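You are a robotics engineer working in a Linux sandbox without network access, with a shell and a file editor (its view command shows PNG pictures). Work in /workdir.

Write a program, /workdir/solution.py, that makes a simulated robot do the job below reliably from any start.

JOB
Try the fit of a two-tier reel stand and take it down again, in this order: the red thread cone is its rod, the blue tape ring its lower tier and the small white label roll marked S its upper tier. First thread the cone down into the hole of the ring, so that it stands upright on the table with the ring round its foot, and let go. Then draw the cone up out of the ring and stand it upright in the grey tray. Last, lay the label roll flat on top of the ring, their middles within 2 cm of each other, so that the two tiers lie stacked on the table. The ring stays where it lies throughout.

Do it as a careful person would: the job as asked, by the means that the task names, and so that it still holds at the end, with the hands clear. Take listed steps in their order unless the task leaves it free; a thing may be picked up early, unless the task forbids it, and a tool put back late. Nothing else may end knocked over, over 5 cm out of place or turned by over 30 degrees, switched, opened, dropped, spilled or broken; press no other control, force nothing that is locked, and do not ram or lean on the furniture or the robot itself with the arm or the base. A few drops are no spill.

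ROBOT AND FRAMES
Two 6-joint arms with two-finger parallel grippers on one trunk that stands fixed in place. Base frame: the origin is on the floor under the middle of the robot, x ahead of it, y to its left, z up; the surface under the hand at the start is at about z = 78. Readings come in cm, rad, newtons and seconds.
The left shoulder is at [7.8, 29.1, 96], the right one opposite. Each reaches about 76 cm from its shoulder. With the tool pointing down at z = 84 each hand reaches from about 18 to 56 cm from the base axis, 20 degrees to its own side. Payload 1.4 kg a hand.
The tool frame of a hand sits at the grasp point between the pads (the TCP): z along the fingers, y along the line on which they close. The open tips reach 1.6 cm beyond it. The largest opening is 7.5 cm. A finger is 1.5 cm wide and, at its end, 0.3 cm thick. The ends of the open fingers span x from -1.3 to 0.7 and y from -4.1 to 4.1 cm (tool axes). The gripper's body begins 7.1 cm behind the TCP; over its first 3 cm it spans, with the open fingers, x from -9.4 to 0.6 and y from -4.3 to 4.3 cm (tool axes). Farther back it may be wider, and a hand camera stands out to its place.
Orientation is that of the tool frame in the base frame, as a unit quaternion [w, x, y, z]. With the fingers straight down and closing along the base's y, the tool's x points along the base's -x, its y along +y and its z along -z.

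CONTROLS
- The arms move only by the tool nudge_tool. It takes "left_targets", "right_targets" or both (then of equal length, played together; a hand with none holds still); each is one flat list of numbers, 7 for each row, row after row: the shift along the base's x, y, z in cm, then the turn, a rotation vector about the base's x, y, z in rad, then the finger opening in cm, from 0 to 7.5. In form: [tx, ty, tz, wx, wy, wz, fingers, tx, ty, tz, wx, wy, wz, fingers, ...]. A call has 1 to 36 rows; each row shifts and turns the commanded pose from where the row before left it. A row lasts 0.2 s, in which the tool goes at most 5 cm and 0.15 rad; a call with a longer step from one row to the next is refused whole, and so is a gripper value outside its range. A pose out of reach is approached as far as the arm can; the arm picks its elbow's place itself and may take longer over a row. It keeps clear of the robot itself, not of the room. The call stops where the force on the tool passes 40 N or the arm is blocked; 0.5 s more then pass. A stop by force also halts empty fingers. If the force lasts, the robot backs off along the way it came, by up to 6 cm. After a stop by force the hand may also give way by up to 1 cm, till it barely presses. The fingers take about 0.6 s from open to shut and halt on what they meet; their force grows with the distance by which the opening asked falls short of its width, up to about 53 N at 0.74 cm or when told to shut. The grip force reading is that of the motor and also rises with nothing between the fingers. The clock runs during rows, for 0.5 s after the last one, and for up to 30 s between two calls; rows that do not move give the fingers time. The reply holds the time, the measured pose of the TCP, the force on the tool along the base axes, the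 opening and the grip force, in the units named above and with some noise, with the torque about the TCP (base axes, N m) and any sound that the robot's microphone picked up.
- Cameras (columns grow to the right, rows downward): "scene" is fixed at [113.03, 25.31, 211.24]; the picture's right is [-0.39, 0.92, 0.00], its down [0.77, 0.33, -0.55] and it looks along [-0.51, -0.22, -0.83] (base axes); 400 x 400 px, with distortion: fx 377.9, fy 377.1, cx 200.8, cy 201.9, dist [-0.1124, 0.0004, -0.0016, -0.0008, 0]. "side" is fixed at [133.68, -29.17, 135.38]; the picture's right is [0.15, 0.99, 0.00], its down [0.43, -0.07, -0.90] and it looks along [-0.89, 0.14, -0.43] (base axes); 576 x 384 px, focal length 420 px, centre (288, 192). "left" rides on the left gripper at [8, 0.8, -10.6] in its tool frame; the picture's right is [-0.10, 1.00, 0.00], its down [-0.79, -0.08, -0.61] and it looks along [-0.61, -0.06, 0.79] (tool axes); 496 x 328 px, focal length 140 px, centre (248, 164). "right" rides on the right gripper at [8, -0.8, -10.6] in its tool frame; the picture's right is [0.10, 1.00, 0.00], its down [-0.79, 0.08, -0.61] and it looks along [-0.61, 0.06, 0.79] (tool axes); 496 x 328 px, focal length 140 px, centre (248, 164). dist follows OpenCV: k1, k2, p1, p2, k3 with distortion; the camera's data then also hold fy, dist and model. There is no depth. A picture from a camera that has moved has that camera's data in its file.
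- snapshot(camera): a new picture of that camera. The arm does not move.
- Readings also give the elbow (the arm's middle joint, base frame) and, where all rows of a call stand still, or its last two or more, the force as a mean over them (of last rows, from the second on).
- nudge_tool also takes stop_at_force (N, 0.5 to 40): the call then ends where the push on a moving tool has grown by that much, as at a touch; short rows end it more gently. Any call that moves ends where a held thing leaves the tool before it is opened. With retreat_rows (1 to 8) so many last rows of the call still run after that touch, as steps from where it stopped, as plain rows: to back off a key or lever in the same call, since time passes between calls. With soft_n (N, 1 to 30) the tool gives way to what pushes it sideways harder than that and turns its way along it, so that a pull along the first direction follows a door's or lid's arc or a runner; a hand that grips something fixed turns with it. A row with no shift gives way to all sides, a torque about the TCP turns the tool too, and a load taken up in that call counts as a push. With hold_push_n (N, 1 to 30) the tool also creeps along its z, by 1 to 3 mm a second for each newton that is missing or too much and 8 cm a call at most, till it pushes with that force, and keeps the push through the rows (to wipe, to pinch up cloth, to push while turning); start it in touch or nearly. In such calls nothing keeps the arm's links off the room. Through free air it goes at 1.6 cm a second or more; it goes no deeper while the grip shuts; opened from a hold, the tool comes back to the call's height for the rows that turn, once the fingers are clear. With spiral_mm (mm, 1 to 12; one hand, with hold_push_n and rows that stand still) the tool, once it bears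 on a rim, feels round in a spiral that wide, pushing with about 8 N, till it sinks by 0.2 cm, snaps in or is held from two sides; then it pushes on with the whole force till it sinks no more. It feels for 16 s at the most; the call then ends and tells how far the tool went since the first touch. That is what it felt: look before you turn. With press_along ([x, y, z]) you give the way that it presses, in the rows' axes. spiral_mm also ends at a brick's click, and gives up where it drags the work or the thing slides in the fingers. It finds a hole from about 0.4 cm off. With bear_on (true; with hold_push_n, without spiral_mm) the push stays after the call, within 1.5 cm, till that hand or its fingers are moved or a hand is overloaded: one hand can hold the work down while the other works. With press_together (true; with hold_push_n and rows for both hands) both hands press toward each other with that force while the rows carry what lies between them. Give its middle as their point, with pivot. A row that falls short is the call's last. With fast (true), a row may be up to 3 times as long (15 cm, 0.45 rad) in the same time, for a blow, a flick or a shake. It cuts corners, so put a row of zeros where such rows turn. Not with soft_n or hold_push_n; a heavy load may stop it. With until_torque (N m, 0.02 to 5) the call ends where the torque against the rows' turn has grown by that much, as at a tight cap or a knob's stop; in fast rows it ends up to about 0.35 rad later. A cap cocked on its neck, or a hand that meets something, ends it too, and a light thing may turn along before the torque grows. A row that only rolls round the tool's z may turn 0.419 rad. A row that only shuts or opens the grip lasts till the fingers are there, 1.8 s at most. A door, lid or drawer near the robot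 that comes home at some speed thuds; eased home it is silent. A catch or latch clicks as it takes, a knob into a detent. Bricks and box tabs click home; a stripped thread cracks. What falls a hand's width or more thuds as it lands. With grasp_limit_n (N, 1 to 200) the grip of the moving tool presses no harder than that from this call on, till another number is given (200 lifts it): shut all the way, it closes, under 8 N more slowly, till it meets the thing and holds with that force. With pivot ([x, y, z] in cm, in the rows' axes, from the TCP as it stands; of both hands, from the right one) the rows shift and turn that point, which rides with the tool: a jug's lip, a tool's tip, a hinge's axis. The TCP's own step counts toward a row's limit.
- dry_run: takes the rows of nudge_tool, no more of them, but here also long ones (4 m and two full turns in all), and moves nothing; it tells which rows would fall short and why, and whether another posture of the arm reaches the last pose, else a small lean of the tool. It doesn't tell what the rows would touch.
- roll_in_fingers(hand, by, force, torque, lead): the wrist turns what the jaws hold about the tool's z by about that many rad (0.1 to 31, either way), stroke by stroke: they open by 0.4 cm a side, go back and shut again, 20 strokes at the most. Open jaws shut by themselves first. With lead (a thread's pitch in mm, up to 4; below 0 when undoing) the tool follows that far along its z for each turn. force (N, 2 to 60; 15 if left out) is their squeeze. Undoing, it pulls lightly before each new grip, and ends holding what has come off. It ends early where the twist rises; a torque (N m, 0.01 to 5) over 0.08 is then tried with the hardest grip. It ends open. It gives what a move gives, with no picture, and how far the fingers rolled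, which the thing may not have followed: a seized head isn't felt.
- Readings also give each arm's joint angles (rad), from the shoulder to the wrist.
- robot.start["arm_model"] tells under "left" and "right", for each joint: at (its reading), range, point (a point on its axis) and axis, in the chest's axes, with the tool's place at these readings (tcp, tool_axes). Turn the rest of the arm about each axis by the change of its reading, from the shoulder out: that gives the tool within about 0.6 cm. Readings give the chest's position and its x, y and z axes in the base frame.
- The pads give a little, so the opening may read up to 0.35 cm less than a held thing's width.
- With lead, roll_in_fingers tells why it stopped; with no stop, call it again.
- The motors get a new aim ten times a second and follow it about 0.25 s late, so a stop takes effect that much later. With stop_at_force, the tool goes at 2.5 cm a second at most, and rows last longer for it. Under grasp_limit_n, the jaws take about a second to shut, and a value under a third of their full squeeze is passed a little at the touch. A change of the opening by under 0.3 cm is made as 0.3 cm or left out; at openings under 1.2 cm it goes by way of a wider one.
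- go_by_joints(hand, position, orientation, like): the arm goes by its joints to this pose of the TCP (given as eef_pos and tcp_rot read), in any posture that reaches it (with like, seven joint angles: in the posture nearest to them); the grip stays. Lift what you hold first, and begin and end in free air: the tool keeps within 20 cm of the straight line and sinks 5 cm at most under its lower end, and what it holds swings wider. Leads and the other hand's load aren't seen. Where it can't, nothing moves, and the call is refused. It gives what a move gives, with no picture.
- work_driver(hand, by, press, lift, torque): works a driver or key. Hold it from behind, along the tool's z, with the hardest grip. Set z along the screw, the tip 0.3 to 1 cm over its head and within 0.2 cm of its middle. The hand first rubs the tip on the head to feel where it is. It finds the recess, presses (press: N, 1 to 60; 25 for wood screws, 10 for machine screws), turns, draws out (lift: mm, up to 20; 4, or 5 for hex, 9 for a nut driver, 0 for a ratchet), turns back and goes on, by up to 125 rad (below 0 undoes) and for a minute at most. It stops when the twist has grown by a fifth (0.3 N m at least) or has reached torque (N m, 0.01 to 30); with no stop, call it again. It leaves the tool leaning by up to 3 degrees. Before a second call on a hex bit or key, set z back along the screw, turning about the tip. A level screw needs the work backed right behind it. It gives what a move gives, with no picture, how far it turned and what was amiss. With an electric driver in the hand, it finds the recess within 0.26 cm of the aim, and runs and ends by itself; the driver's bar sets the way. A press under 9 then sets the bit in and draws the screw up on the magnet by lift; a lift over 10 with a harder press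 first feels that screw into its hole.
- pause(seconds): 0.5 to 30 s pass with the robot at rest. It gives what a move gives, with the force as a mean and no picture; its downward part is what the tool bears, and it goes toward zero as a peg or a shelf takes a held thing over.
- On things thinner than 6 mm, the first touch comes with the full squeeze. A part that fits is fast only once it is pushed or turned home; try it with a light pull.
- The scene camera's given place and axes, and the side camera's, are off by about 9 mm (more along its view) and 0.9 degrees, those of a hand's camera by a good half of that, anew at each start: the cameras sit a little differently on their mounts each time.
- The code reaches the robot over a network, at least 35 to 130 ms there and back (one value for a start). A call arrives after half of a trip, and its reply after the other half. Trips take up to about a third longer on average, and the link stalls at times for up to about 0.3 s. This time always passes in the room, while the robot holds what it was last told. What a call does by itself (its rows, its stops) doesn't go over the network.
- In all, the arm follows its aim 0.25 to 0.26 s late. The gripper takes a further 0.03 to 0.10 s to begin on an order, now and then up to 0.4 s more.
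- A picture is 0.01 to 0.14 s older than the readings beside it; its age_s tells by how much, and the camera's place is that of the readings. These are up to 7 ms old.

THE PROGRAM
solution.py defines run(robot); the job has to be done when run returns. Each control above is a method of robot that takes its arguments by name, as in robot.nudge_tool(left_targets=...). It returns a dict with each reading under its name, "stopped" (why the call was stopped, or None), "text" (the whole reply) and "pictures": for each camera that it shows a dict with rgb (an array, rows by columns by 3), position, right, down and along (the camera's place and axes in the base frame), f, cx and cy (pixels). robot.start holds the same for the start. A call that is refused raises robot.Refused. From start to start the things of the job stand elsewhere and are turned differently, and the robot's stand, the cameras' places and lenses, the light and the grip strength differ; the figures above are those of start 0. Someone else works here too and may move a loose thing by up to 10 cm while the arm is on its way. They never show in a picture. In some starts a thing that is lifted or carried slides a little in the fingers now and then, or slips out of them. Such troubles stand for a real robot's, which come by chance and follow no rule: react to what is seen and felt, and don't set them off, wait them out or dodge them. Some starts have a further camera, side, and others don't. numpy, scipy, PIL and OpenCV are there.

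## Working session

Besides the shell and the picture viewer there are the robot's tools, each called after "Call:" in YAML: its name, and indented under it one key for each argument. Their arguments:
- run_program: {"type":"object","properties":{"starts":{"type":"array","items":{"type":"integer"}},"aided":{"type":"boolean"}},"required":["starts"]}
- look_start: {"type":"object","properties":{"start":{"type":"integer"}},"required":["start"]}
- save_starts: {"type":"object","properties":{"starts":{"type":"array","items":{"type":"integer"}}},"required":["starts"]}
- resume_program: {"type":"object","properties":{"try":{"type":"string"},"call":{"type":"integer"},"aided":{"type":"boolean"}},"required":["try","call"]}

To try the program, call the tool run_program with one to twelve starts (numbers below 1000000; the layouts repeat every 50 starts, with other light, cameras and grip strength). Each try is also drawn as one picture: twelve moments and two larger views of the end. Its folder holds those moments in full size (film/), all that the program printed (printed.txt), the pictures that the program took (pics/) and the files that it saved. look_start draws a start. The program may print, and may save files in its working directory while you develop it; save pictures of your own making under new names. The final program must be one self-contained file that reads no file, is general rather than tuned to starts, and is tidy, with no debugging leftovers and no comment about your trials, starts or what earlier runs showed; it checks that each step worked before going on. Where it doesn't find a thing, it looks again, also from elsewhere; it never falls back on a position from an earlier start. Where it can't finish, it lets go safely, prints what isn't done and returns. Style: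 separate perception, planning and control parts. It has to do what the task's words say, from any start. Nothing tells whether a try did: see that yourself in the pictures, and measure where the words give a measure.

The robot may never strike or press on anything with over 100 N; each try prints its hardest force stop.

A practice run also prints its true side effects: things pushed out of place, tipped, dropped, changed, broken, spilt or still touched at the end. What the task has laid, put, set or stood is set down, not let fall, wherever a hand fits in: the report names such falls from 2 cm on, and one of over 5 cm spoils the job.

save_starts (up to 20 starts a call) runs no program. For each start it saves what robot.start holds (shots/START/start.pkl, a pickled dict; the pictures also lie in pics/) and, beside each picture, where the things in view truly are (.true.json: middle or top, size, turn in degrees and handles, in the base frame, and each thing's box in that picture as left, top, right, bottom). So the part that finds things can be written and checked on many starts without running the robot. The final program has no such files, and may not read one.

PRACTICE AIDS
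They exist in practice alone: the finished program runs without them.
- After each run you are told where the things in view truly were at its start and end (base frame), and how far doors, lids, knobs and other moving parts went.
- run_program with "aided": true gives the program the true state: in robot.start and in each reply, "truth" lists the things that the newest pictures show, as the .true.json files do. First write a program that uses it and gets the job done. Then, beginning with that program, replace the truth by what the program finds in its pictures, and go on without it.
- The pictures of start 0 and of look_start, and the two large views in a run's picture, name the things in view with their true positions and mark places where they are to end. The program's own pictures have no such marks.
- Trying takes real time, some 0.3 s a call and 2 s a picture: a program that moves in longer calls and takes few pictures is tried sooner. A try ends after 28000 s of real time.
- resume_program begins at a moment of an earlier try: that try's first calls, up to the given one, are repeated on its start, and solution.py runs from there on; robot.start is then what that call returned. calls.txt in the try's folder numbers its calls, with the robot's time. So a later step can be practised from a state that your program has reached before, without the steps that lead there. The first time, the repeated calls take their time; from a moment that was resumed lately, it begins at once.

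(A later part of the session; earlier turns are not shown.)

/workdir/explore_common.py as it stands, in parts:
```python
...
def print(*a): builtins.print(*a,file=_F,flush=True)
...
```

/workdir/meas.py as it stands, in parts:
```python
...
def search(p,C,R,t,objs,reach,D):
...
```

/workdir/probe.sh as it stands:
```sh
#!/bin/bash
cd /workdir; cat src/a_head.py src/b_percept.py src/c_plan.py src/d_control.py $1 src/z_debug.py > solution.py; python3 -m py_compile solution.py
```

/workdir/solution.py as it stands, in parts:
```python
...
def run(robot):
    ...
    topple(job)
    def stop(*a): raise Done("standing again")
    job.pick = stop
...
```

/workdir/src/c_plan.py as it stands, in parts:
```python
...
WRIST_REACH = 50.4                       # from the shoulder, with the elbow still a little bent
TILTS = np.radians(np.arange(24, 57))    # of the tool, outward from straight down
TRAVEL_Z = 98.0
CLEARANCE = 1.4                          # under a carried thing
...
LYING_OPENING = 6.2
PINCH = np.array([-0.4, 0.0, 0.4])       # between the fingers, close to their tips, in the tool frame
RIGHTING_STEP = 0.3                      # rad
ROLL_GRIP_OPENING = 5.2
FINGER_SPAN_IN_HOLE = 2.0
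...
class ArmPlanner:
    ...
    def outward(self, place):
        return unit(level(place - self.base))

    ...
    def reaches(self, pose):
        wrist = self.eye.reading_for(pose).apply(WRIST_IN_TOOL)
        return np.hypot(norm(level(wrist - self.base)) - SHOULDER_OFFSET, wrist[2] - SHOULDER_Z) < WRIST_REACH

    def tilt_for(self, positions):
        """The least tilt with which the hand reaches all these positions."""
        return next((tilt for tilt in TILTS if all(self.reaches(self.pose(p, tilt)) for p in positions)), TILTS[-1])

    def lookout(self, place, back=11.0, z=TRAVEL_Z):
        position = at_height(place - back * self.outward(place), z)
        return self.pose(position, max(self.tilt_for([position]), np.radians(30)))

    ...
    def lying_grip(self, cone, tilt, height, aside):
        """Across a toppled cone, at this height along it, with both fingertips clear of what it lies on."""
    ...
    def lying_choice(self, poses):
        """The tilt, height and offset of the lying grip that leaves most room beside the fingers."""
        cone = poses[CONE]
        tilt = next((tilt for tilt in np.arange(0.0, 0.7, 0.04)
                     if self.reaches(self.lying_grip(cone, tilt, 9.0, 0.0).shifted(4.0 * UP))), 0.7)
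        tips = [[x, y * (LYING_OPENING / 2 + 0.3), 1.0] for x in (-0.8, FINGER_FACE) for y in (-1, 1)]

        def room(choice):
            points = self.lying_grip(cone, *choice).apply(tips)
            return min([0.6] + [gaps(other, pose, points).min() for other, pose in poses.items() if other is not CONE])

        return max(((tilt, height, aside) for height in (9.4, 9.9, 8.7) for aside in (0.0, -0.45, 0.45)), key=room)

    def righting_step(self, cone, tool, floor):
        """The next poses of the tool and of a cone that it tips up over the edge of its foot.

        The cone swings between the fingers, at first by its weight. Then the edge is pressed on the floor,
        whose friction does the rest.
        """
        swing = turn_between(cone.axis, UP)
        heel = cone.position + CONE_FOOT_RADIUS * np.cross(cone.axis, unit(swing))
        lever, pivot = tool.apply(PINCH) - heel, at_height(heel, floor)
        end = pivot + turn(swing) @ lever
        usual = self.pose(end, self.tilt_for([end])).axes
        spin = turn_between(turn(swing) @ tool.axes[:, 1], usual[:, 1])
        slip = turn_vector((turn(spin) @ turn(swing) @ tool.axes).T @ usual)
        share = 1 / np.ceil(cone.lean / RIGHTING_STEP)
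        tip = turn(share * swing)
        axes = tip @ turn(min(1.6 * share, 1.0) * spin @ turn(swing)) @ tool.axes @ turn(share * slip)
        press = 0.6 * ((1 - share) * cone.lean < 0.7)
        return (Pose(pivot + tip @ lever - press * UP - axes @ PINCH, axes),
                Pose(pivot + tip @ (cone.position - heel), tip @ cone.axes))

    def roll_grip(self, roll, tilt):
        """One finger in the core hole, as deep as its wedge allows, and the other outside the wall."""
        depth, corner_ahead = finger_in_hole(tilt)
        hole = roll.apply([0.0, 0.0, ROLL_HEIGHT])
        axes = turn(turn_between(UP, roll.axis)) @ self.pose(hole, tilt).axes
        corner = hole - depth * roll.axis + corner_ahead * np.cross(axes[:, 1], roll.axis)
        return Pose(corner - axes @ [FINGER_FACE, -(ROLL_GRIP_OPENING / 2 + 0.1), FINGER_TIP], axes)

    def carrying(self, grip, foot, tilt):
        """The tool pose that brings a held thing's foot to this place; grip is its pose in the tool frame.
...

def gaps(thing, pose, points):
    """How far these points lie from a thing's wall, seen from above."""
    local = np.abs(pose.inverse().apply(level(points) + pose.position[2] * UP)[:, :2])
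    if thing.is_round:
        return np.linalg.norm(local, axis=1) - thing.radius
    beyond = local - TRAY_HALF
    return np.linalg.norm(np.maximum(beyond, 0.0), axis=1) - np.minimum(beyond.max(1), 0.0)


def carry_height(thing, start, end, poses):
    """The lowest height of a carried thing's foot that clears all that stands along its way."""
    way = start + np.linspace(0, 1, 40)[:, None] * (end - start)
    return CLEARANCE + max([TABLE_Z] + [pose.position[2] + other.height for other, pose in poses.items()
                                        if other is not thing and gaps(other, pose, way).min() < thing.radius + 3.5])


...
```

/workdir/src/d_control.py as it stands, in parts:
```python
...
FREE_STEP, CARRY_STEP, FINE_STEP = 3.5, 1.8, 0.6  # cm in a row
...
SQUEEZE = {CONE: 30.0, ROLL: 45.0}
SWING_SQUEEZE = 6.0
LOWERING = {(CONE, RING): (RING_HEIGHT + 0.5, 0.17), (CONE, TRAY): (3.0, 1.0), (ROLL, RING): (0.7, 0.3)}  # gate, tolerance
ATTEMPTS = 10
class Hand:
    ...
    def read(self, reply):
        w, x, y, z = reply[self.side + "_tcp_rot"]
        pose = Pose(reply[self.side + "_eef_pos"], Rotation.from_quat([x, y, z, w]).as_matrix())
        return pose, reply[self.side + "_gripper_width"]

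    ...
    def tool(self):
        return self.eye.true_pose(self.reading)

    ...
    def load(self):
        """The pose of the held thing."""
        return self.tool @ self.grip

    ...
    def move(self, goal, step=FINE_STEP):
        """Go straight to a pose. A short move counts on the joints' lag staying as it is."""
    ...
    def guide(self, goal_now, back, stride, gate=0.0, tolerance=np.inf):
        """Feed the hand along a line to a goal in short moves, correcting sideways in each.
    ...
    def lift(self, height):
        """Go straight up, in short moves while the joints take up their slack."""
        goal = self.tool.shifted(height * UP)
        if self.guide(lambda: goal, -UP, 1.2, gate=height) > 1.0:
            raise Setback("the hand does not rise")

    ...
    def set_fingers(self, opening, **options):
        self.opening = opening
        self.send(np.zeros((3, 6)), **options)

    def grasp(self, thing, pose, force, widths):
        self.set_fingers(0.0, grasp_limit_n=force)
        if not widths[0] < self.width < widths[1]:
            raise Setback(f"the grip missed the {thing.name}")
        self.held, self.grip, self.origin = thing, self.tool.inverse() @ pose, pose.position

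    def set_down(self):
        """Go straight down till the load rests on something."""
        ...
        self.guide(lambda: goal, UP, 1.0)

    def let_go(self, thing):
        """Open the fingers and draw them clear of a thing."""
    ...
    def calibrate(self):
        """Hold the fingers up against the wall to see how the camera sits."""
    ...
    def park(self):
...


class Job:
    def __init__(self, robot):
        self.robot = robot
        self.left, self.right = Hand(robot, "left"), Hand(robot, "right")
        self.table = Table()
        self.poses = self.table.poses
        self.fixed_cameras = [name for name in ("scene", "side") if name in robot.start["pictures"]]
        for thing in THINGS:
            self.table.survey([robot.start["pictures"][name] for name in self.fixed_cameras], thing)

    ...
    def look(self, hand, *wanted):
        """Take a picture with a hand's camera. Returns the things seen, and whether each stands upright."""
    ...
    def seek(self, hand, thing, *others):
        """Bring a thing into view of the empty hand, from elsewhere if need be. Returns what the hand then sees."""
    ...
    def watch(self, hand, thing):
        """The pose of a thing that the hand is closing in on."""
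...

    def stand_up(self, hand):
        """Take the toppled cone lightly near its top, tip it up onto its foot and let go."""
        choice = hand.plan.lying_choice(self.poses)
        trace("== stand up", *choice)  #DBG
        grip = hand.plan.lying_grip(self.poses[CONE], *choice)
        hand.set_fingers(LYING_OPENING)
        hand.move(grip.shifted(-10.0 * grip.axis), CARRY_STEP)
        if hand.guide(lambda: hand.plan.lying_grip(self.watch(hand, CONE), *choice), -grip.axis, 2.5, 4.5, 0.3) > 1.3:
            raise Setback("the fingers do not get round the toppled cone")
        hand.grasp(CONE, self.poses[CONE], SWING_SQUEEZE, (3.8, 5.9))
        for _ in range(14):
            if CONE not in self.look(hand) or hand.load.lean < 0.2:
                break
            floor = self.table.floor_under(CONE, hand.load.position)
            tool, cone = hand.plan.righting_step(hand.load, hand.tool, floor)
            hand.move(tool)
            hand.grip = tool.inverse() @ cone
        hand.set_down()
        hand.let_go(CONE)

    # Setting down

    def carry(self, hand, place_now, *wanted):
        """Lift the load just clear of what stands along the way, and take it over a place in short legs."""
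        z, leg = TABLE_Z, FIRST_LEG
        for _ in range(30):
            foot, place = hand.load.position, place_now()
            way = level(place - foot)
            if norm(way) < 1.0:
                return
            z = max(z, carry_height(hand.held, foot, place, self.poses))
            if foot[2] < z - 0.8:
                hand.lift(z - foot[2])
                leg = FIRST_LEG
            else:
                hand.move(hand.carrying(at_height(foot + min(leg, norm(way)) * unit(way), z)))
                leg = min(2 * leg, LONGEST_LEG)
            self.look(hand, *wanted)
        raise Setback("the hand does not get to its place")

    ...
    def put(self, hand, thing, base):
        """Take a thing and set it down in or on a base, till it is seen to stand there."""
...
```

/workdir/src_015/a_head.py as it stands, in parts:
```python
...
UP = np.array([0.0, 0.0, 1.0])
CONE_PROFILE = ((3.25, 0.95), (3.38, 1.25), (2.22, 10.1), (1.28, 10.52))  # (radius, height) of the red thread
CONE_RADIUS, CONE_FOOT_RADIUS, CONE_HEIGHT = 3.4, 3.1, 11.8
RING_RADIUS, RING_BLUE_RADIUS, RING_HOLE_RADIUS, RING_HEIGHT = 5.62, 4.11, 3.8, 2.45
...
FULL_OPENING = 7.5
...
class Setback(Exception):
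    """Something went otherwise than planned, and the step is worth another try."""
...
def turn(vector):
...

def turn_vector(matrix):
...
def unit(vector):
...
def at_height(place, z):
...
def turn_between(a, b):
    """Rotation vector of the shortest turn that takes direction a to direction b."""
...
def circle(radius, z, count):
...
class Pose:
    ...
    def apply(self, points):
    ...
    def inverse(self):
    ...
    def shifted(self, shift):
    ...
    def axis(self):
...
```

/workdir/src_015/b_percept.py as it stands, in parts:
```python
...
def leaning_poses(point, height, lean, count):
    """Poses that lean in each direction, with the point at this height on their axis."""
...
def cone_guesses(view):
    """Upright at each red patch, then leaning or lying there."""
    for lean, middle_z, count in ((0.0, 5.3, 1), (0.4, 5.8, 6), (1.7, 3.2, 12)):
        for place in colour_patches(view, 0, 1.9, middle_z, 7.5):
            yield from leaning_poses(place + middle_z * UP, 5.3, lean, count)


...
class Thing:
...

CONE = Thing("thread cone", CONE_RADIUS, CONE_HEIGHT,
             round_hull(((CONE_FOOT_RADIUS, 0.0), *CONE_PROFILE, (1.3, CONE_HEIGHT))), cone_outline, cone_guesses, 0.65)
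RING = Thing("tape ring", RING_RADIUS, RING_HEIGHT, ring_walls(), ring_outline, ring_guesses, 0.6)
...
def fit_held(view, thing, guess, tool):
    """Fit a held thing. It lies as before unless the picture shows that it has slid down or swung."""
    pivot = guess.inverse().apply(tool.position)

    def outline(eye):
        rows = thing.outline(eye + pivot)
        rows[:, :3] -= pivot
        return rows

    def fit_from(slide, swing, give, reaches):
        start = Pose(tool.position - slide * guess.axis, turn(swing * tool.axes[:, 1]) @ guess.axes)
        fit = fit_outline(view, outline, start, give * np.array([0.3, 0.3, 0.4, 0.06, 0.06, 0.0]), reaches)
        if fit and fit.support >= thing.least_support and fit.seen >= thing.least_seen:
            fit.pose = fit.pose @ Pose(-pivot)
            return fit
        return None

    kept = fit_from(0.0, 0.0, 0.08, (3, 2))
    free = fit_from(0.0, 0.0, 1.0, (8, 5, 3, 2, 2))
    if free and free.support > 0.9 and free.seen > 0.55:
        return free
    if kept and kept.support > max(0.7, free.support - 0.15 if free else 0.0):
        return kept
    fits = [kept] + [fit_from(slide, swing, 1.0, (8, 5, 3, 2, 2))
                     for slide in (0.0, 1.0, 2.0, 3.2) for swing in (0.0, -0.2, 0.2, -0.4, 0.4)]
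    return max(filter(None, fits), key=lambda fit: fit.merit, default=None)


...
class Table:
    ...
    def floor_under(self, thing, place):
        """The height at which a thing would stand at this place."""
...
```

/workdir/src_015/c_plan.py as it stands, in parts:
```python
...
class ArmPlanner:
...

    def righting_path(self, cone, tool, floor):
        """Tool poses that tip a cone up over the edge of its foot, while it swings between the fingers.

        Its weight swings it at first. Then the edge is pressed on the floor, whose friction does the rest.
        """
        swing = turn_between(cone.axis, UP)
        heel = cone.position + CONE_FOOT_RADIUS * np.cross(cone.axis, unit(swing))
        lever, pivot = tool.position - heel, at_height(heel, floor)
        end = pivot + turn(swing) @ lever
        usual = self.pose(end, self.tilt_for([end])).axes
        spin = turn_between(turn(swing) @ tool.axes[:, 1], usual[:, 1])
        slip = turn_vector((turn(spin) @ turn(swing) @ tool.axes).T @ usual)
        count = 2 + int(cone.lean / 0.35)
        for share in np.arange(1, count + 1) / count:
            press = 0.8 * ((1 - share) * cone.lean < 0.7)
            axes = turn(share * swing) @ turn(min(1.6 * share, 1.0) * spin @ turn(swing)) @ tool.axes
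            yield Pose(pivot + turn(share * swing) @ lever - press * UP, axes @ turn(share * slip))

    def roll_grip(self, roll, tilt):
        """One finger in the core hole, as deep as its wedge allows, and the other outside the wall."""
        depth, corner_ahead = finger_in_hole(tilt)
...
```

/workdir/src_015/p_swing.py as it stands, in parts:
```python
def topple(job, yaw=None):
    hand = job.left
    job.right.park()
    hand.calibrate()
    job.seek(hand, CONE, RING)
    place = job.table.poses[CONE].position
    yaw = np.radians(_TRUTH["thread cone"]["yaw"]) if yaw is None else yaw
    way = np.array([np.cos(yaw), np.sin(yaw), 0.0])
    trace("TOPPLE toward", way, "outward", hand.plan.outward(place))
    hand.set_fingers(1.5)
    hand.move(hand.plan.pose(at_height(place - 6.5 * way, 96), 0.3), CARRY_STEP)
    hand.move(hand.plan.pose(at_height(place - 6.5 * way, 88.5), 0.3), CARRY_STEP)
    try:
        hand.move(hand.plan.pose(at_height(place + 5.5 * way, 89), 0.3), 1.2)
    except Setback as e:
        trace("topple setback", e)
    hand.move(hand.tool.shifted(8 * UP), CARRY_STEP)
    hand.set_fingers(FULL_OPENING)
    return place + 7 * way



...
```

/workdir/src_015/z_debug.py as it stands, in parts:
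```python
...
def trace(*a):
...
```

View /workdir/v/c.png

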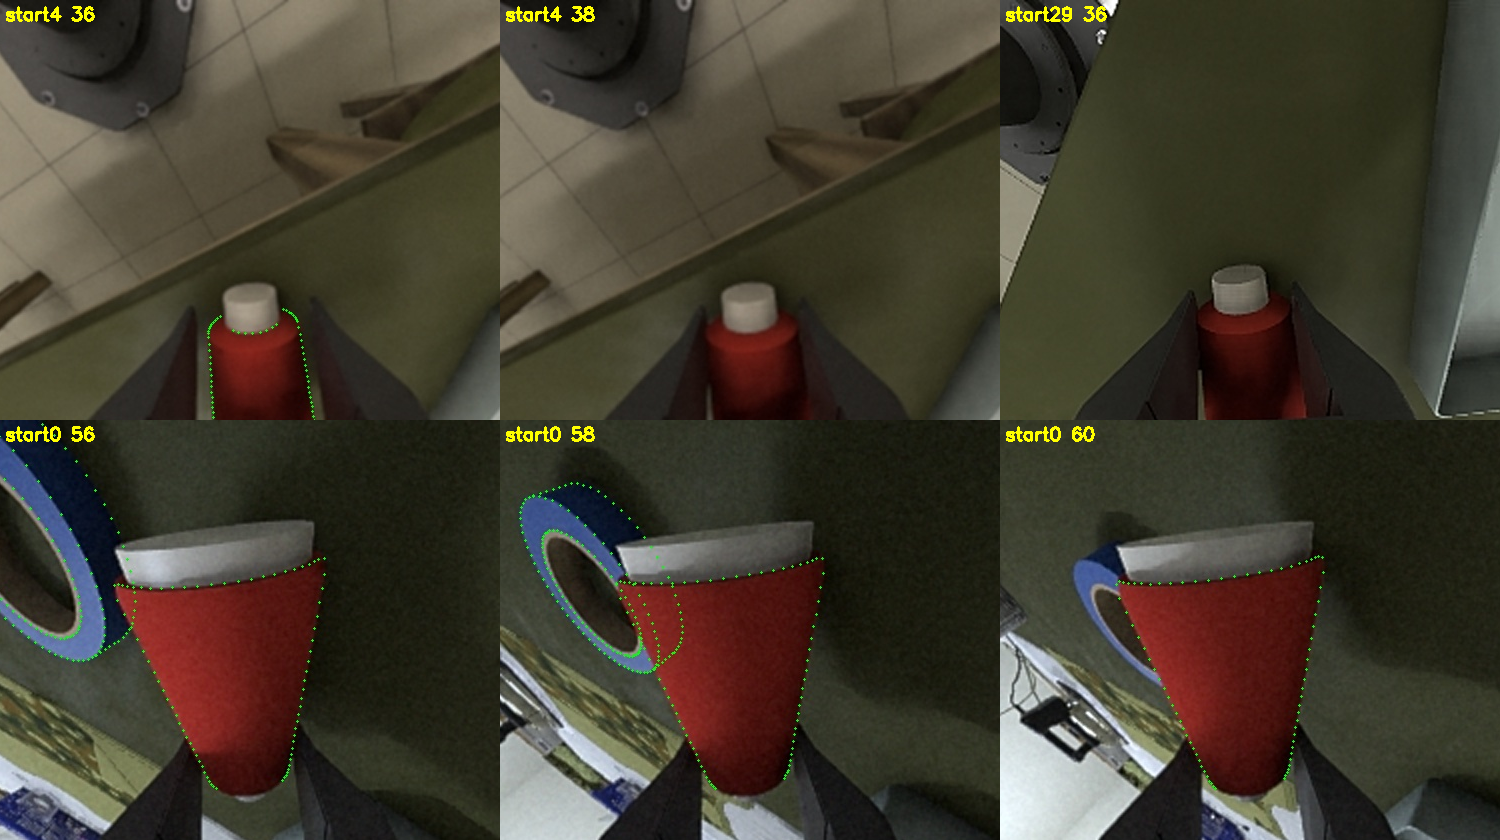

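```bash
cd /workdir && python3 - <<'E'
p='src/c_plan.py'; s=open(p).read()
s=s.replace('''TILTS = np.radians(np.arange(24, 57))    # of the tool, outward from straight down
''','''USUAL_TILT, MOST_TILT = 0.42, 0.98       # of the tool, outward from straight down
''')
s=s.replace('''RIGHTING_STEP = 0.3                      # rad
''','''HANGING_LEAN = 0.75                      # the most that the wrist takes out of a lightly held cone's lean
''')
s=s.replace('''    def tilt_for(self, positions):
        """The least tilt with which the hand reaches all these positions."""
        return next((tilt for tilt in TILTS if all(self.reaches(self.pose(p, tilt)) for p in positions)), TILTS[-1])
''','''    def tilt_for(self, positions, least=USUAL_TILT):
        """The least tilt with which the hand reaches all these positions."""
        return next((tilt for tilt in np.arange(least, MOST_TILT, 0.017)
                     if all(self.reaches(self.pose(position, tilt)) for position in positions)), MOST_TILT)
''')
s=s.replace("return self.pose(position, max(self.tilt_for([position]), np.radians(30)))","return self.pose(position, self.tilt_for([position], least=0.52))")
a=s.index("    def righting_step"); b=s.index("    def roll_grip")
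s=s[:a]+'''    def hanging(self, grip, place):
        """The tool over a place, cocked so that the wrist can take out the lean that a cone's swing leaves."""
        tilt = self.tilt_for([place], least=0.0) + HANGING_LEAN * (grip.axis[0] > 0)
        return self.pose(place, min(tilt, 1.2))

'''+s[b:]
s=s.replace('''def carry_height(''','''def free_spot(thing, near, poses):
    """The place nearest to this one where a thing has room to stand."""
    spots = np.vstack([near + circle(radius, 0.0, 12) for radius in (0.0, 1.5, 3.0, 5.0, 7.0, 10.0)])
    is_free = np.ones(len(spots), bool)
    for other, pose in poses.items():
        is_free &= other is thing or gaps(other, pose, spots) > thing.radius + 1.0
    return spots[np.argmax(is_free)]


def carry_height(''')
open(p,'w').write(s)

p='src/d_control.py'; s=open(p).read()
s=s.replace("SWING_SQUEEZE = 6.0\n","SWING_SQUEEZES = (6.0, 5.1, 4.3, 3.6)\n")
a=s.index("    def stand_up"); b=s.index("    # Setting down")
s=s[:a]+'''    def stand_up(self, hand):
        """Take the toppled cone lightly near its top, so that it swings foot down, and stand it on the table."""
        choice = hand.plan.lying_choice(self.poses)
        trace("== stand up", *choice)  #DBG
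        grip = hand.plan.lying_grip(self.poses[CONE], *choice)
        hand.set_fingers(LYING_OPENING)
        hand.move(grip.shifted(-10.0 * grip.axis), CARRY_STEP)
        if hand.guide(lambda: hand.plan.lying_grip(self.watch(hand, CONE), *choice), -grip.axis, 2.5, 4.5, 0.3) > 1.3:
            raise Setback("the fingers do not get round the toppled cone")
        spot = free_spot(CONE, self.poses[CONE].apply([0.0, 0.0, CONE_MIDDLE]), self.poses)
        hand.grasp(CONE, self.poses[CONE], SWING_SQUEEZES[0], (3.8, 5.9))
        try:
            self.hang(hand)
            hand.move(hand.carrying(at_height(hand.tool.position, hand.load.position[2] - 1.0)))
            self.look(hand)
            self.carry(hand, lambda: spot)
        finally:
            if hand.held:
                hand.set_down()
        hand.let_go(CONE)

    def hang(self, hand):
        """Lift a cone that lies between the fingers, and ease the grip till it is seen to hang."""
        lying = hand.grip
        hand.lift(6.0)
        hand.move(hand.plan.hanging(lying, at_height(hand.tool.position, hand.tool.position[2] + 2.5)))
        for squeeze in SWING_SQUEEZES:
            hand.set_fingers(0.0, grasp_limit_n=squeeze)
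            hand.grip = swung(lying, hand.tool, 0.6)
            if CONE not in self.look(hand):
                hand.grip = lying
            elif hand.load.lean < HANGING_LEAN:
                break
        hand.set_fingers(0.0, grasp_limit_n=SQUEEZE[CONE])
        hand.tilt = np.arctan2(-hand.grip.axis[0], -hand.grip.axis[2])
        if hand.load.lean > HANGING_LEAN + 0.25:
            raise Setback("the cone does not swing")

'''+s[b:]
open(p,'w').write(s)

p='src/c_plan.py'; s=open(p).read()
s=s.replace('''def gaps(thing''','''def swung(grip, tool, lean):
    """The grip on a cone that has swung about the pinch till this lean is left."""
    swing = turn_between(grip.axis, UP @ tool.axes)
    return Pose(PINCH, turn(swing - lean * unit(swing))) @ Pose(-PINCH) @ grip


def gaps(thing''')
open(p,'w').write(s)

p='src/a_head.py'; s=open(p).read()
s=s.replace("CONE_RADIUS, CONE_FOOT_RADIUS, CONE_HEIGHT = 3.4, 3.1, 11.8","CONE_RADIUS, CONE_FOOT_RADIUS, CONE_MIDDLE, CONE_HEIGHT = 3.4, 3.1, 5.3, 11.8")
open(p,'w').write(s)
p='src/b_percept.py'; s=open(p).read()
s=s.replace("yield from leaning_poses(place + middle_z * UP, 5.3, lean, count)","yield from leaning_poses(place + middle_z * UP, CONE_MIDDLE, lean, count)")
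s=s.replace("((0.0, 5.3, 1), (0.4, 5.8, 6), (1.7, 3.2, 12))","((0.0, CONE_MIDDLE, 1), (0.4, 5.8, 6), (1.7, 3.2, 12))")
s=s.replace('''    fits = [kept] + [fit_from(slide, swing, 1.0, (8, 5, 3, 2, 2))
                     for slide in (0.0, 1.0, 2.0, 3.2) for swing in (0.0, -0.2, 0.2, -0.4, 0.4)]
''','''    starts = [(slide, swing) for slide in (0.0, 1.0, 2.0, 3.2) for swing in (0.0, -0.2, 0.2, -0.4, 0.4)]
    starts += [(0.0, swing) for swing in (-0.6, 0.6, -0.8, 0.8, -1.0, 1.0)]
    fits = [kept] + [fit_from(slide, swing, 1.0, (8, 5, 3, 2, 2)) for slide, swing in starts]
''')
open(p,'w').write(s)
E
cat > src/p_topple.py <<'E'

YAWS = {0: 30, 3: 15, 4: 168, 8: -104, 10: 107, 29: 125, 13: 80, 2: -10, 19: 100, 24: 60, 5: 90, 23: 30}
def topple(job):
    hand = job.left
    job.right.park()
    hand.calibrate()
    job.seek(hand, CONE, RING)
    yaw = _TRUTH["thread cone"]["yaw"]
    yaw = np.radians({137: 80, -85: 175, -175: 150, -89: 130}.get(int(yaw), yaw))
    way = np.array([np.cos(yaw), np.sin(yaw), 0.0])
    for _ in range(3):
        place = job.table.poses[CONE].position
        trace("TOPPLE toward", way, "outward", hand.plan.outward(place))
        hand.set_fingers(1.5)
        try:
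            hand.move(hand.plan.pose(at_height(place - 6.5 * way, 96), 0.4), CARRY_STEP)
            hand.move(hand.plan.pose(at_height(place - 6.5 * way, 88.5), 0.4), CARRY_STEP)
            hand.move(hand.plan.pose(at_height(place + 5.5 * way, 89), 0.4), 1.2)
        except Setback as e:
            trace("topple setback", e)
        hand.move(hand.tool.shifted(8 * UP), CARRY_STEP)
        hand.set_fingers(FULL_OPENING)
        job.seek(hand, CONE, RING)
        if job.poses[CONE].lean > 1: break

class Done(Exception): pass
def run(robot):
    job = Job(robot)
    topple(job)
    def stop(*a): raise Done("standing again")
    job.pick = stop
    job.put(job.left, CONE, RING)
E
./probe.sh src/p_topple.py && echo built
```

```text
built
```

Call:
run_program:
  starts: [0,4,8,10,29,3]
  aided: true

```text
start 0: the program ran to its end; ended at 83 s after 68 calls; force stops 0; side effects: red cone is still touched; picture: runs/017_start0/film.png
truly, at the start (base frame, cm): thread cone middle [36.8, 19.2, 83.9], turned 40.0 degrees; olive table leaf top [41.5, -8.0, 78.0], turned -90.0 degrees; label tray top [51.5, 35.5, 78.4], turned 87.0 degrees; label roll middle [48.6, -39.3, 80.9], turned -61.0 degrees; masking tape middle [40.5, 2.6, 79.2], turned -90.0 degrees; sorting tray middle [51.5, 35.5, 80.0], turned 87.0 degrees; shirt back panel middle [69.0, -14.1, 78.3], its own corners [[59.4, 14.8, 78.3], [60.0, -42.5, 78.2], [63.8, -40.6, 78.4], [71.1, 2.0, 78.5]], 57% lying open
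truly, at the end (base frame, cm): thread cone middle [47.3, 23.2, 85.4], turned 25.0 degrees; olive table leaf top [41.5, -8.0, 78.0], turned -90.0 degrees; label tray top [51.5, 37.2, 78.4], turned 86.0 degrees; label roll middle [48.6, -39.3, 80.9], turned -61.0 degrees; masking tape middle [40.5, 2.6, 79.2], turned -90.0 degrees; sorting tray middle [51.5, 37.2, 80.0], turned 86.0 degrees; looped cloth scrap middle [71.0, 28.7, 78.5]; bundle ticket middle [71.6, 31.9, 78.0], its own corners [[68.0, 33.5, 78.0], [69.1, 29.0, 78.0], [75.1, 30.4, 78.0], [74.1, 34.9, 78.0]], 100% lying open; shirt back panel middle [69.0, -14.1, 78.3], its own corners [[59.4, 14.8, 78.3], [60.0, -42.5, 78.2], [63.8, -40.6, 78.4], [71.1, 2.0, 78.5]], 57% lying open
TypeError: bad operand type for unary -: 'NoneType'

start 4: the program ran to its end; ended at 591 s after 840 calls; force stops 0; side effects: red cone tipped; red cone is still touched; picture: runs/017_start4/film.png
truly, at the start (base frame, cm): thread cone middle [53.4, 11.2, 83.9], turned 168.0 degrees; olive table leaf top [51.5, -8.0, 78.0], turned -90.0 degrees; label tray top [59.1, 30.8, 78.4], turned -24.0 degrees; label roll middle [58.9, -28.3, 80.9], turned -136.0 degrees; masking tape middle [54.5, -4.0, 79.2], turned -90.0 degrees; sorting tray middle [59.1, 30.8, 80.0], turned -24.0 degrees
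truly, at the end (base frame, cm): thread cone middle [36.8, 11.4, 85.0], turned 164.0 degrees; olive table leaf top [51.5, -8.0, 78.0], turned -90.0 degrees; label tray top [59.1, 30.8, 78.4], turned -24.0 degrees; label roll middle [58.9, -28.3, 80.9], turned -136.0 degrees; masking tape middle [54.5, -4.0, 79.2], turned -90.0 degrees; sorting tray middle [59.1, 30.8, 80.0], turned -24.0 degrees
<run_path>.Failure: the thread cone could not be set down at the tape ring

start 8: the program ran to its end; ended at 93 s after 71 calls; force stops 0; side effects: none; picture: runs/017_start8/film.png
truly, at the start (base frame, cm): thread cone middle [52.7, 6.1, 83.9], turned -104.0 degrees; olive table leaf top [46.5, -13.0, 78.0], turned -90.0 degrees; label tray top [54.4, 26.7, 78.4], turned -106.0 degrees; label roll middle [37.7, -25.5, 80.9], turned -92.0 degrees; masking tape middle [57.0, -7.6, 79.2], turned -90.0 degrees; sorting tray middle [54.4, 26.7, 80.0], turned -106.0 degrees
truly, at the end (base frame, cm): thread cone middle [43.5, 2.8, 83.9], turned -41.0 degrees; olive table leaf top [46.5, -13.0, 78.0], turned -90.0 degrees; label tray top [54.4, 26.7, 78.4], turned -106.0 degrees; label roll middle [37.7, -25.5, 80.9], turned -92.0 degrees; masking tape middle [57.0, -7.6, 79.2], turned -90.0 degrees; sorting tray middle [54.4, 26.7, 80.0], turned -106.0 degrees
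<run_path>.Done: standing again

start 10: the program ran to its end; ended at 73 s after 56 calls; force stops 0; side effects: red cone was dropped, not set down; thread cone was let fall 5 cm into its place; picture: runs/017_start10/film.png
truly, at the start (base frame, cm): thread cone middle [41.9, -0.9, 83.9], turned 107.0 degrees; olive table leaf top [51.5, -8.0, 78.0], turned -90.0 degrees; label tray top [55.0, 31.9, 78.4], turned 28.0 degrees; label roll middle [58.2, -24.6, 80.9], turned 101.0 degrees; masking tape middle [53.1, 2.9, 79.2], turned -90.0 degrees; sorting tray middle [55.0, 31.9, 80.0], turned 28.0 degrees
truly, at the end (base frame, cm): thread cone middle [47.1, 14.3, 83.9], turned -11.0 degrees; olive table leaf top [51.5, -8.0, 78.0], turned -90.0 degrees; label tray top [55.0, 31.9, 78.4], turned 28.0 degrees; label roll middle [58.2, -24.6, 80.9], turned 101.0 degrees; masking tape middle [53.1, 2.9, 79.2], turned -90.0 degrees; sorting tray middle [55.0, 31.9, 80.0], turned 28.0 degrees
<run_path>.Done: standing again

start 29: the program ran to its end; ended at 80 s after 57 calls; force stops 0; side effects: thread cone was let fall 2 cm into its place; picture: runs/017_start29/film.png
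truly, at the start (base frame, cm): thread cone middle [57.8, 16.8, 83.9], turned 125.0 degrees; olive table leaf top [51.5, -3.0, 78.0], turned -90.0 degrees; label tray top [56.1, 39.5, 78.4], turned -33.0 degrees; label roll middle [42.5, -23.9, 80.9], turned 126.0 degrees; masking tape middle [49.7, -1.0, 79.2], turned -90.0 degrees; sorting tray middle [56.1, 39.5, 80.0], turned -33.0 degrees
truly, at the end (base frame, cm): thread cone middle [47.8, 32.5, 83.9], turned 104.0 degrees; olive table leaf top [51.5, -3.0, 78.0], turned -90.0 degrees; label tray top [56.3, 40.0, 78.4], turned -33.0 degrees; label roll middle [42.5, -23.9, 80.9], turned 126.0 degrees; masking tape middle [49.7, -1.0, 79.2], turned -90.0 degrees; sorting tray middle [56.3, 40.0, 80.0], turned -33.0 degrees; looped cloth scrap middle [81.0, 33.7, 78.5]
<run_path>.Done: standing again

start 3: the program ran to its end; ended at 90 s after 73 calls; force stops 0; side effects: none; picture: runs/017_start3/film.png
truly, at the start (base frame, cm): thread cone middle [39.0, 13.6, 83.9], turned 15.0 degrees; olive table leaf top [46.5, -8.0, 78.0], turned -90.0 degrees; label tray top [48.8, 31.8, 78.4], turned 152.0 degrees; label roll middle [50.1, -21.3, 80.9], turned -22.0 degrees; masking tape middle [45.6, -2.6, 79.2], turned -90.0 degrees; sorting tray middle [48.8, 31.8, 80.0], turned 152.0 degrees
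truly, at the end (base frame, cm): thread cone middle [47.2, 15.4, 83.9], turned -13.0 degrees; olive table leaf top [46.5, -8.0, 78.0], turned -90.0 degrees; label tray top [48.8, 31.8, 78.4], turned 152.0 degrees; label roll middle [50.1, -21.3, 80.9], turned -22.0 degrees; masking tape middle [45.6, -2.6, 79.2], turned -90.0 degrees; sorting tray middle [48.8, 31.8, 80.0], turned 152.0 degrees
<run_path>.Done: standing again
```

```bash
cd /workdir && cat > t13.py <<'E'
import sys,glob,re
n=int(sys.argv[1])
for d in [x for a in sys.argv[2:] for x in sorted(glob.glob(f'runs/{a}'))]:
    L=open(d+'/out.txt').read().splitlines(); print(d); on=0
    for l in L:
        l=re.sub(r' +',' ',l).replace('[ ','[').replace(' ]',']')
        l=re.sub(r' err \[.*?\] \S+','',l).split('|')[0]
        l=re.sub(r' lead \[.*?\]','',l); l=re.sub(r' t [\d.]+$','',l)
        if not on and l.startswith(' send [0. 0. 0.]') and re.search(r' w [345]\.\d+ [1-9]\d?\.',l): on=1
        if on and on<=n and l.startswith((' send','LOOK','!!','touch','==')): print(l[:140].replace(' left tcp','')); on+=1
E
python3 t13.py 19 017_start0 017_start10 017_start29; python3 t13.py 28 017_start4
```

```text
runs/017_start0
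 send [0. 0. 0.] moved [-0.19 0.14 -0.72] F [-1.4, -1.2, 3.5] w 4.98 6.5
 send [0. 0. 0.6] moved [-0.2 0.13 0.07] F [-1.3, -0.6, 0.6] w 4.98 5.8
 send [0.2 -0.13 0.67] moved [-0.28 0.12 0.07] F [-6.5, -0.1, 0.0] w 4.98 6.1
 send [0.48 -0.25 0.74] moved [0.08 0.02 0.36] F [-4.6, -0.3, -2.2] w 4.98 5.8
 send [0.4 -0.27 1.1] moved [0.14 -0.01 0.39] F [0.2, -0.7, -3.5] w 4.98 6.8
 send [0.26 -0.26 1.2] moved [0.43 -0.12 1.24] F [11.2, -2.5, -3.2] w 4.98 6.9
 send [-0.17 -0.14 1.2] moved [-0.25 -0.14 1.08] F [0.4, -0.4, -4.1] w 4.98 6.6
 send [0.08 0. 1.2] moved [0.23 -0.03 1.48] F [-0.8, 0.7, -3.6] w 4.96 5.9
 send [-0.15 0.03 1.2] moved [-0.27 0.07 0.9] F [6.6, -0.6, -1.7] w 4.96 5.1
 send [0.12 -0.04 0.41] moved [0.12 -0.04 0.44] F [6.0, -1.3, -3.0] w 4.96 6.1
 send [0. 0. 2.5] moved [0.51 0.02 2.9] F [0.2, 1.3, -0.1] w 4.53 4.4 stopped in row 5 (left hand): the held thing left the tool; the comman
 send [0. 0. -1.] moved [0. -0.02 -0.91] F [2.0, -0.4, 0.5] w 4.53 4.0
 send [0. 0.02 -1.] moved [0.16 0.03 -0.17] F [4.7, -1.4, 5.4] w 4.54 4.9
 send [-0.16 -0.01 -1.] moved [-0.02 -0.12 -0.06] F [7.0, -0.7, 8.6] w 4.53 4.7
 send [0. 0. 1.42] moved [-0.24 -0.02 0.05] F [-11.2, 2.5, -0.6] w 4.54 4.4
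touch at 7.53
!! SETBACK stopped in row 5 (left hand): the held thing left the tool; the commanded pose is now the measured one
 send [0. 0. 0.] moved [0.02 -0.01 0.02] F [-2.3, -0.2, 0.4] w 4.46 30.5
 send [0. 0. 0.6] moved [-0.17 0.04 0.09] F [-5.3, 0.3, -1.1] w 4.46 31.2
runs/017_start10
 send [0. 0. 0.] moved [0.13 0.16 -0.03] F [-2.2, 0.7, 0.7] w 5.05 8.0
 send [0. 0. 0.6] moved [-0.08 0.05 0.03] F [-1.6, 1.6, -0.8] w 5.05 7.2
 send [0.08 -0.05 0.63] moved [-0.22 0.17 0.13] F [-0.8, 1.1, -3.3] w 5.05 8.1
 send [0.3 -0.22 0.76] moved [-0.06 0. 0.37] F [1.5, -0.7, -3.5] w 5.05 8.6
 send [0.36 -0.22 1.13] moved [0.42 -0.32 1.12] F [6.0, -2.6, -3.7] w 5.05 8.1
 send [-0.06 0.1 1.2] moved [-0.11 0.12 1.16] F [0.3, 0.1, -3.2] w 5.05 7.8
 send [0.05 -0.02 1.2] moved [0.11 -0.06 1.22] F [1.4, -1.3, -3.9] w 5.05 8.4
 send [-0.06 0.04 1.2] moved [-0.05 0.03 1.19] F [-0.3, -0.4, -2.8] w 5.05 7.7
 send [-0.01 0.01 0.78] moved [0.03 0.02 0.67] F [0.1, -0.5, -2.6] w 5.05 8.1
 send [0. 0. 2.5] moved [-0.13 0.01 2.64] F [3.6, -1.1, -1.8] w 5.05 7.9
 send [0. 0. 0.] moved [0. 0.01 -0.01] F [4.0, -1.6, -1.2] w 5.05 8.0
LOOK 46 [38.97 11.35 89.33] 
 send [0. 0. 0.] moved [0.08 0.06 -0.04] F [3.6, -1.8, -0.8] w 5.05 7.8
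LOOK 48 [38.97 11.35 89.33] 
 send [0. 0. 0.] moved [0.07 0.06 -0.05] F [3.2, -2.8, -1.6] w 5.05 8.1
LOOK 50 [38.96 11.35 89.32] 
 send [0. 0. 0.] moved [0.64 -0.22 0.76] F [-1.1, -1.0, 0.3] w 2.46 0.2 stopped in row 3 (left hand): the held thing left the tool; the comm
!! SETBACK the thread cone has slipped out of the fingers
 send [0. 0. 0.] moved [-0.02 -0.02 0.] F [-1.2, -0.3, -0.8] w 7.51 0.0
runs/017_start29
 send [0. 0. 0.] moved [-0.12 0.11 -0.24] F [-2.0, 0.9, 0.9] w 4.98 3.8
 send [0. 0. 0.6] moved [-0.07 -0.05 0.1] F [2.3, 0.5, -0.7] w 4.98 3.9
 send [0.07 0.05 0.7] moved [-0.13 0.01 0.37] F [-2.3, 0.1, -1.5] w 4.98 4.7
 send [0.2 0.04 1.07] moved [0.05 0.02 0.6] F [1.9, 0.3, -3.6] w 4.98 4.2
 send [0.15 0.02 1.2] moved [0.08 0.01 1.15] F [-3.3, 0.6, -5.1] w 4.98 4.4
 send [0.07 0.01 1.2] moved [0.13 0.02 1.05] F [0.1, 0.5, -3.1] w 4.98 4.3
 send [-0.06 -0.01 1.2] moved [0. -0.04 1.28] F [2.2, 1.0, -2.6] w 4.98 3.3
 send [-0.06 0.03 1.2] moved [-0.11 0.01 1.23] F [-6.4, 1.0, -4.2] w 4.98 6.1
 send [0.05 0.02 0.22] moved [0.15 0.06 0.32] F [3.6, -0.8, -3.4] w 4.96 4.7
 send [0. 0. 2.5] moved [0.19 -0.19 3.06] F [0.1, -0.4, -1.2] w 3.88 0.1 stopped in row 13 (left hand): the held thing left the tool; the co
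!! SETBACK the thread cone has slipped out of the fingers
 send [0. 0. 0.] moved [0.08 0. 0.06] F [0.2, -0.2, -0.1] w 7.47 0.1
 send [-3.33 -0.2 3.73] moved [-3.04 -0.11 3.62] F [3.8, 0.4, -1.6] w 7.47 0.1
 send [-3.99 -0.21 4.] moved [-4.09 -0.22 4.] F [3.1, -0.4, 0.5] w 7.47 0.0
 send [2.4 -5.95 0.43] moved [1.99 -5.75 0.4] F [-4.3, 0.8, -2.8] w 7.47 0.2
LOOK 57 [42.11 26. 97.93] cone [47.33 32.35 78.] T[47.8, 32.5] z78.0 t0 
runs/017_start4
 send [0. 0. 0.] moved [-0.14 0.1 -0.16] F [-1.1, 0.2, 2.2] w 5.03 6.1
 send [0. 0. 0.6] moved [-0.06 0.02 0.04] F [-1.6, -0.3, -0.6] w 5.03 6.9
 send [0.06 -0.02 0.64] moved [-0.33 0.12 0.13] F [0.9, -0.7, -2.7] w 5.03 6.3
 send [0.39 -0.14 0.77] moved [0.11 -0.02 0.44] F [1.7, -0.7, -3.7] w 5.03 7.0
 send [0.28 -0.12 1.2] moved [0.29 -0.16 0.99] F [0.9, -0.9, -4.0] w 5.03 6.2
 send [-0.01 0.04 1.2] moved [0.02 0.04 1.22] F [0.9, 0.0, -4.5] w 5.03 6.3
 send [-0.03 0. 1.2] moved [-0.02 -0.03 1.26] F [-3.7, 1.8, -3.4] w 5.03 6.9
 send [-0.01 0.03 1.2] moved [0.04 0.03 1.33] F [2.7, -1.7, -4.6] w 5.03 7.2
 send [-0.05 0. 0.59] moved [-0.05 0.04 0.46] F [0.6, -1.1, -3.7] w 5.03 6.6
 send [0. 0. 2.5] moved [-0.09 0.14 2.6] F [3.8, -2.0, -1.1] w 5.03 6.3
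 send [0. 0. 0.] moved [-0.01 0.01 -0.01] F [2.5, -0.6, -2.0] w 5.03 6.8
LOOK 46 [40.73 15.99 89.06] 
 send [0. 0. 0.] moved [0.05 -0.01 -0.03] F [3.3, -1.5, -1.6] w 5.03 7.2
LOOK 48 [40.73 15.99 89.06] 
 send [0. 0. 0.] moved [0.05 -0.01 -0.03] F [3.6, -0.8, -1.8] w 5.03 6.9
LOOK 50 [40.72 15.99 89.05] 
 send [0. 0. 0.] moved [0.05 -0.01 -0.03] F [3.5, -1.4, -1.1] w 5.03 7.4
LOOK 52 [40.71 16. 89.05] 
 send [0. 0. 0.] moved [0.09 -0.02 -0.02] F [2.1, -0.6, -1.4] w 4.96 29.1
 send [0. 0. -1.] moved [0.12 -0.02 -0.3] F [0.4, 0.0, 0.7] w 4.96 28.6
 send [-0.12 0.02 -1.] moved [-0.15 0.05 -0.96] F [0.0, 0.4, 1.0] w 4.96 28.6
 send [0.03 -0.03 -1.] moved [0.09 -0.08 -1.07] F [0.5, 0.9, 1.3] w 4.96 29.1
 send [-0.06 0.05 -1.] moved [-0.13 0.01 -1.02] F [3.2, -1.0, 0.4] w 4.96 29.1
 send [0.07 0.04 -1.] moved [0.09 0.07 -1.] F [-0.6, 1.1, 0.8] w 4.96 28.8
 send [-0.02 -0.03 -1.] moved [-0.09 0. -1.05] F [-0.6, -1.0, 1.5] w 4.96 28.5
 send [0.07 -0.03 -1.] moved [0.1 -0.09 -0.92] F [0.7, 0.0, 0.4] w 4.96 29.0
 send [-0.03 0.06 -1.] moved [-0.04 0.16 -1.04] F [0.3, -0.5, 1.1] w 4.96 28.6
 send [0.01 -0.1 -0.68] moved [-0.19 -0.07 -0.79] F [-1.8, 0.8, 0.3] w 4.96 28.3
```

```bash
cd /workdir && python3 - <<'E'
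p='src/c_plan.py'; s=open(p).read()
s=s.replace('''PINCH = np.array([-0.4, 0.0, 0.4])       # between the fingers, close to their tips, in the tool frame
HANGING_LEAN = 0.75                      # the most that the wrist takes out of a lightly held cone's lean
''','''PINCH = np.array([-0.55, 0.0, 0.0])      # midway between the edges of the fingers, in the tool frame
''')
a=s.index("    def hanging"); b=s.index("    def roll_grip")
s=s[:a]+'''    def righting_path(self, cone, tool, floor):
        """Tool poses that tip a cone up over the edge of its foot, while it swings between the fingers.

        Its weight swings it at first. Then the edge is pressed on the floor, whose friction does the rest.
        """
        swing = turn_between(cone.axis, UP)
        heel = cone.position + CONE_FOOT_RADIUS * np.cross(cone.axis, unit(swing))
        lever, pivot = tool.apply(PINCH) - heel, at_height(heel, floor)
        end = pivot + turn(swing) @ lever
        usual = self.pose(end, self.tilt_for([end])).axes
        spin = turn_between(turn(swing) @ tool.axes[:, 1], usual[:, 1])
        slip = turn_vector((turn(spin) @ turn(swing) @ tool.axes).T @ usual)
        count = 2 + int(cone.lean / 0.35)
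        for share in np.arange(1, count + 1) / count:
            press = 0.8 * ((1 - share) * cone.lean < 0.7)
            axes = turn(share * swing) @ turn(min(1.6 * share, 1.0) * spin @ turn(swing)) @ tool.axes
            axes = axes @ turn(share * slip)
            yield Pose(pivot + turn(share * swing) @ lever - press * UP - axes @ PINCH, axes)

'''+s[b:]
a=s.index("def swung("); b=s.index("def gaps(")
s=s[:a]+s[b:]
a=s.index("def free_spot("); b=s.index("def carry_height(")
s=s[:a]+s[b:]
s=s.replace('''        tilt = next((tilt for tilt in np.arange(0.0, 0.7, 0.04)
                     if self.reaches(self.lying_grip(cone, tilt, 9.0, 0.0).shifted(4.0 * UP))), 0.7)
''','''        tilt = min(self.tilt_for([cone.apply([0.0, 0.0, 9.4]) + 4.0 * UP], least=0.0), 0.7)
''')
open(p,'w').write(s)

p='src/d_control.py'; s=open(p).read()
s=s.replace("SWING_SQUEEZES = (6.0, 5.1, 4.3, 3.6)\n","SWING_SQUEEZE = 5.6\n")
a=s.index("        spot = free_spot("); b=s.index("    # Setting down")
s=s[:a]+'''        hand.grasp(CONE, self.poses[CONE], self.swing_squeeze, (3.8, 5.9))
        try:
            self.tip_up(hand)
        finally:
            hand.let_go(CONE)

    def tip_up(self, hand):
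        """Swing the held cone onto its foot. If it sticks in the fingers, lay it back for a lighter grip."""
        start = hand.tool
        for _ in range(3):
            floor = self.table.floor_under(CONE, hand.load.position)
            height = hand.load.inverse().apply(hand.tool.apply(PINCH))[2]
            for pose in hand.plan.righting_path(hand.load, hand.tool, floor):
                hand.move(pose)
            hand.grip = hand.tool.inverse() @ Pose(hand.tool.apply(PINCH) - height * UP)
            if CONE not in self.look(hand) or hand.load.lean > 0.8:
                self.swing_squeeze *= 0.85
                hand.move(start)
                return
            if hand.load.lean < 0.2:
                break
        hand.set_down()

'''+s[b:]
s=s.replace('''        """Take the toppled cone lightly near its top, so that it swings foot down, and stand it on the table."""''','''        """Take the toppled cone lightly near its top, tip it up onto its foot and let go."""''')
s=s.replace('''        self.poses = self.table.poses
''','''        self.poses = self.table.poses
        self.swing_squeeze = SWING_SQUEEZE
''')
open(p,'w').write(s)
p='src/b_percept.py'; s=open(p).read()
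s=s.replace("(-0.6, 0.6, -0.8, 0.8, -1.0, 1.0)","(-0.6, 0.6, -0.8, 0.8)")
open(p,'w').write(s)
E
./probe.sh src/p_topple.py && echo built
```

```text
built
```

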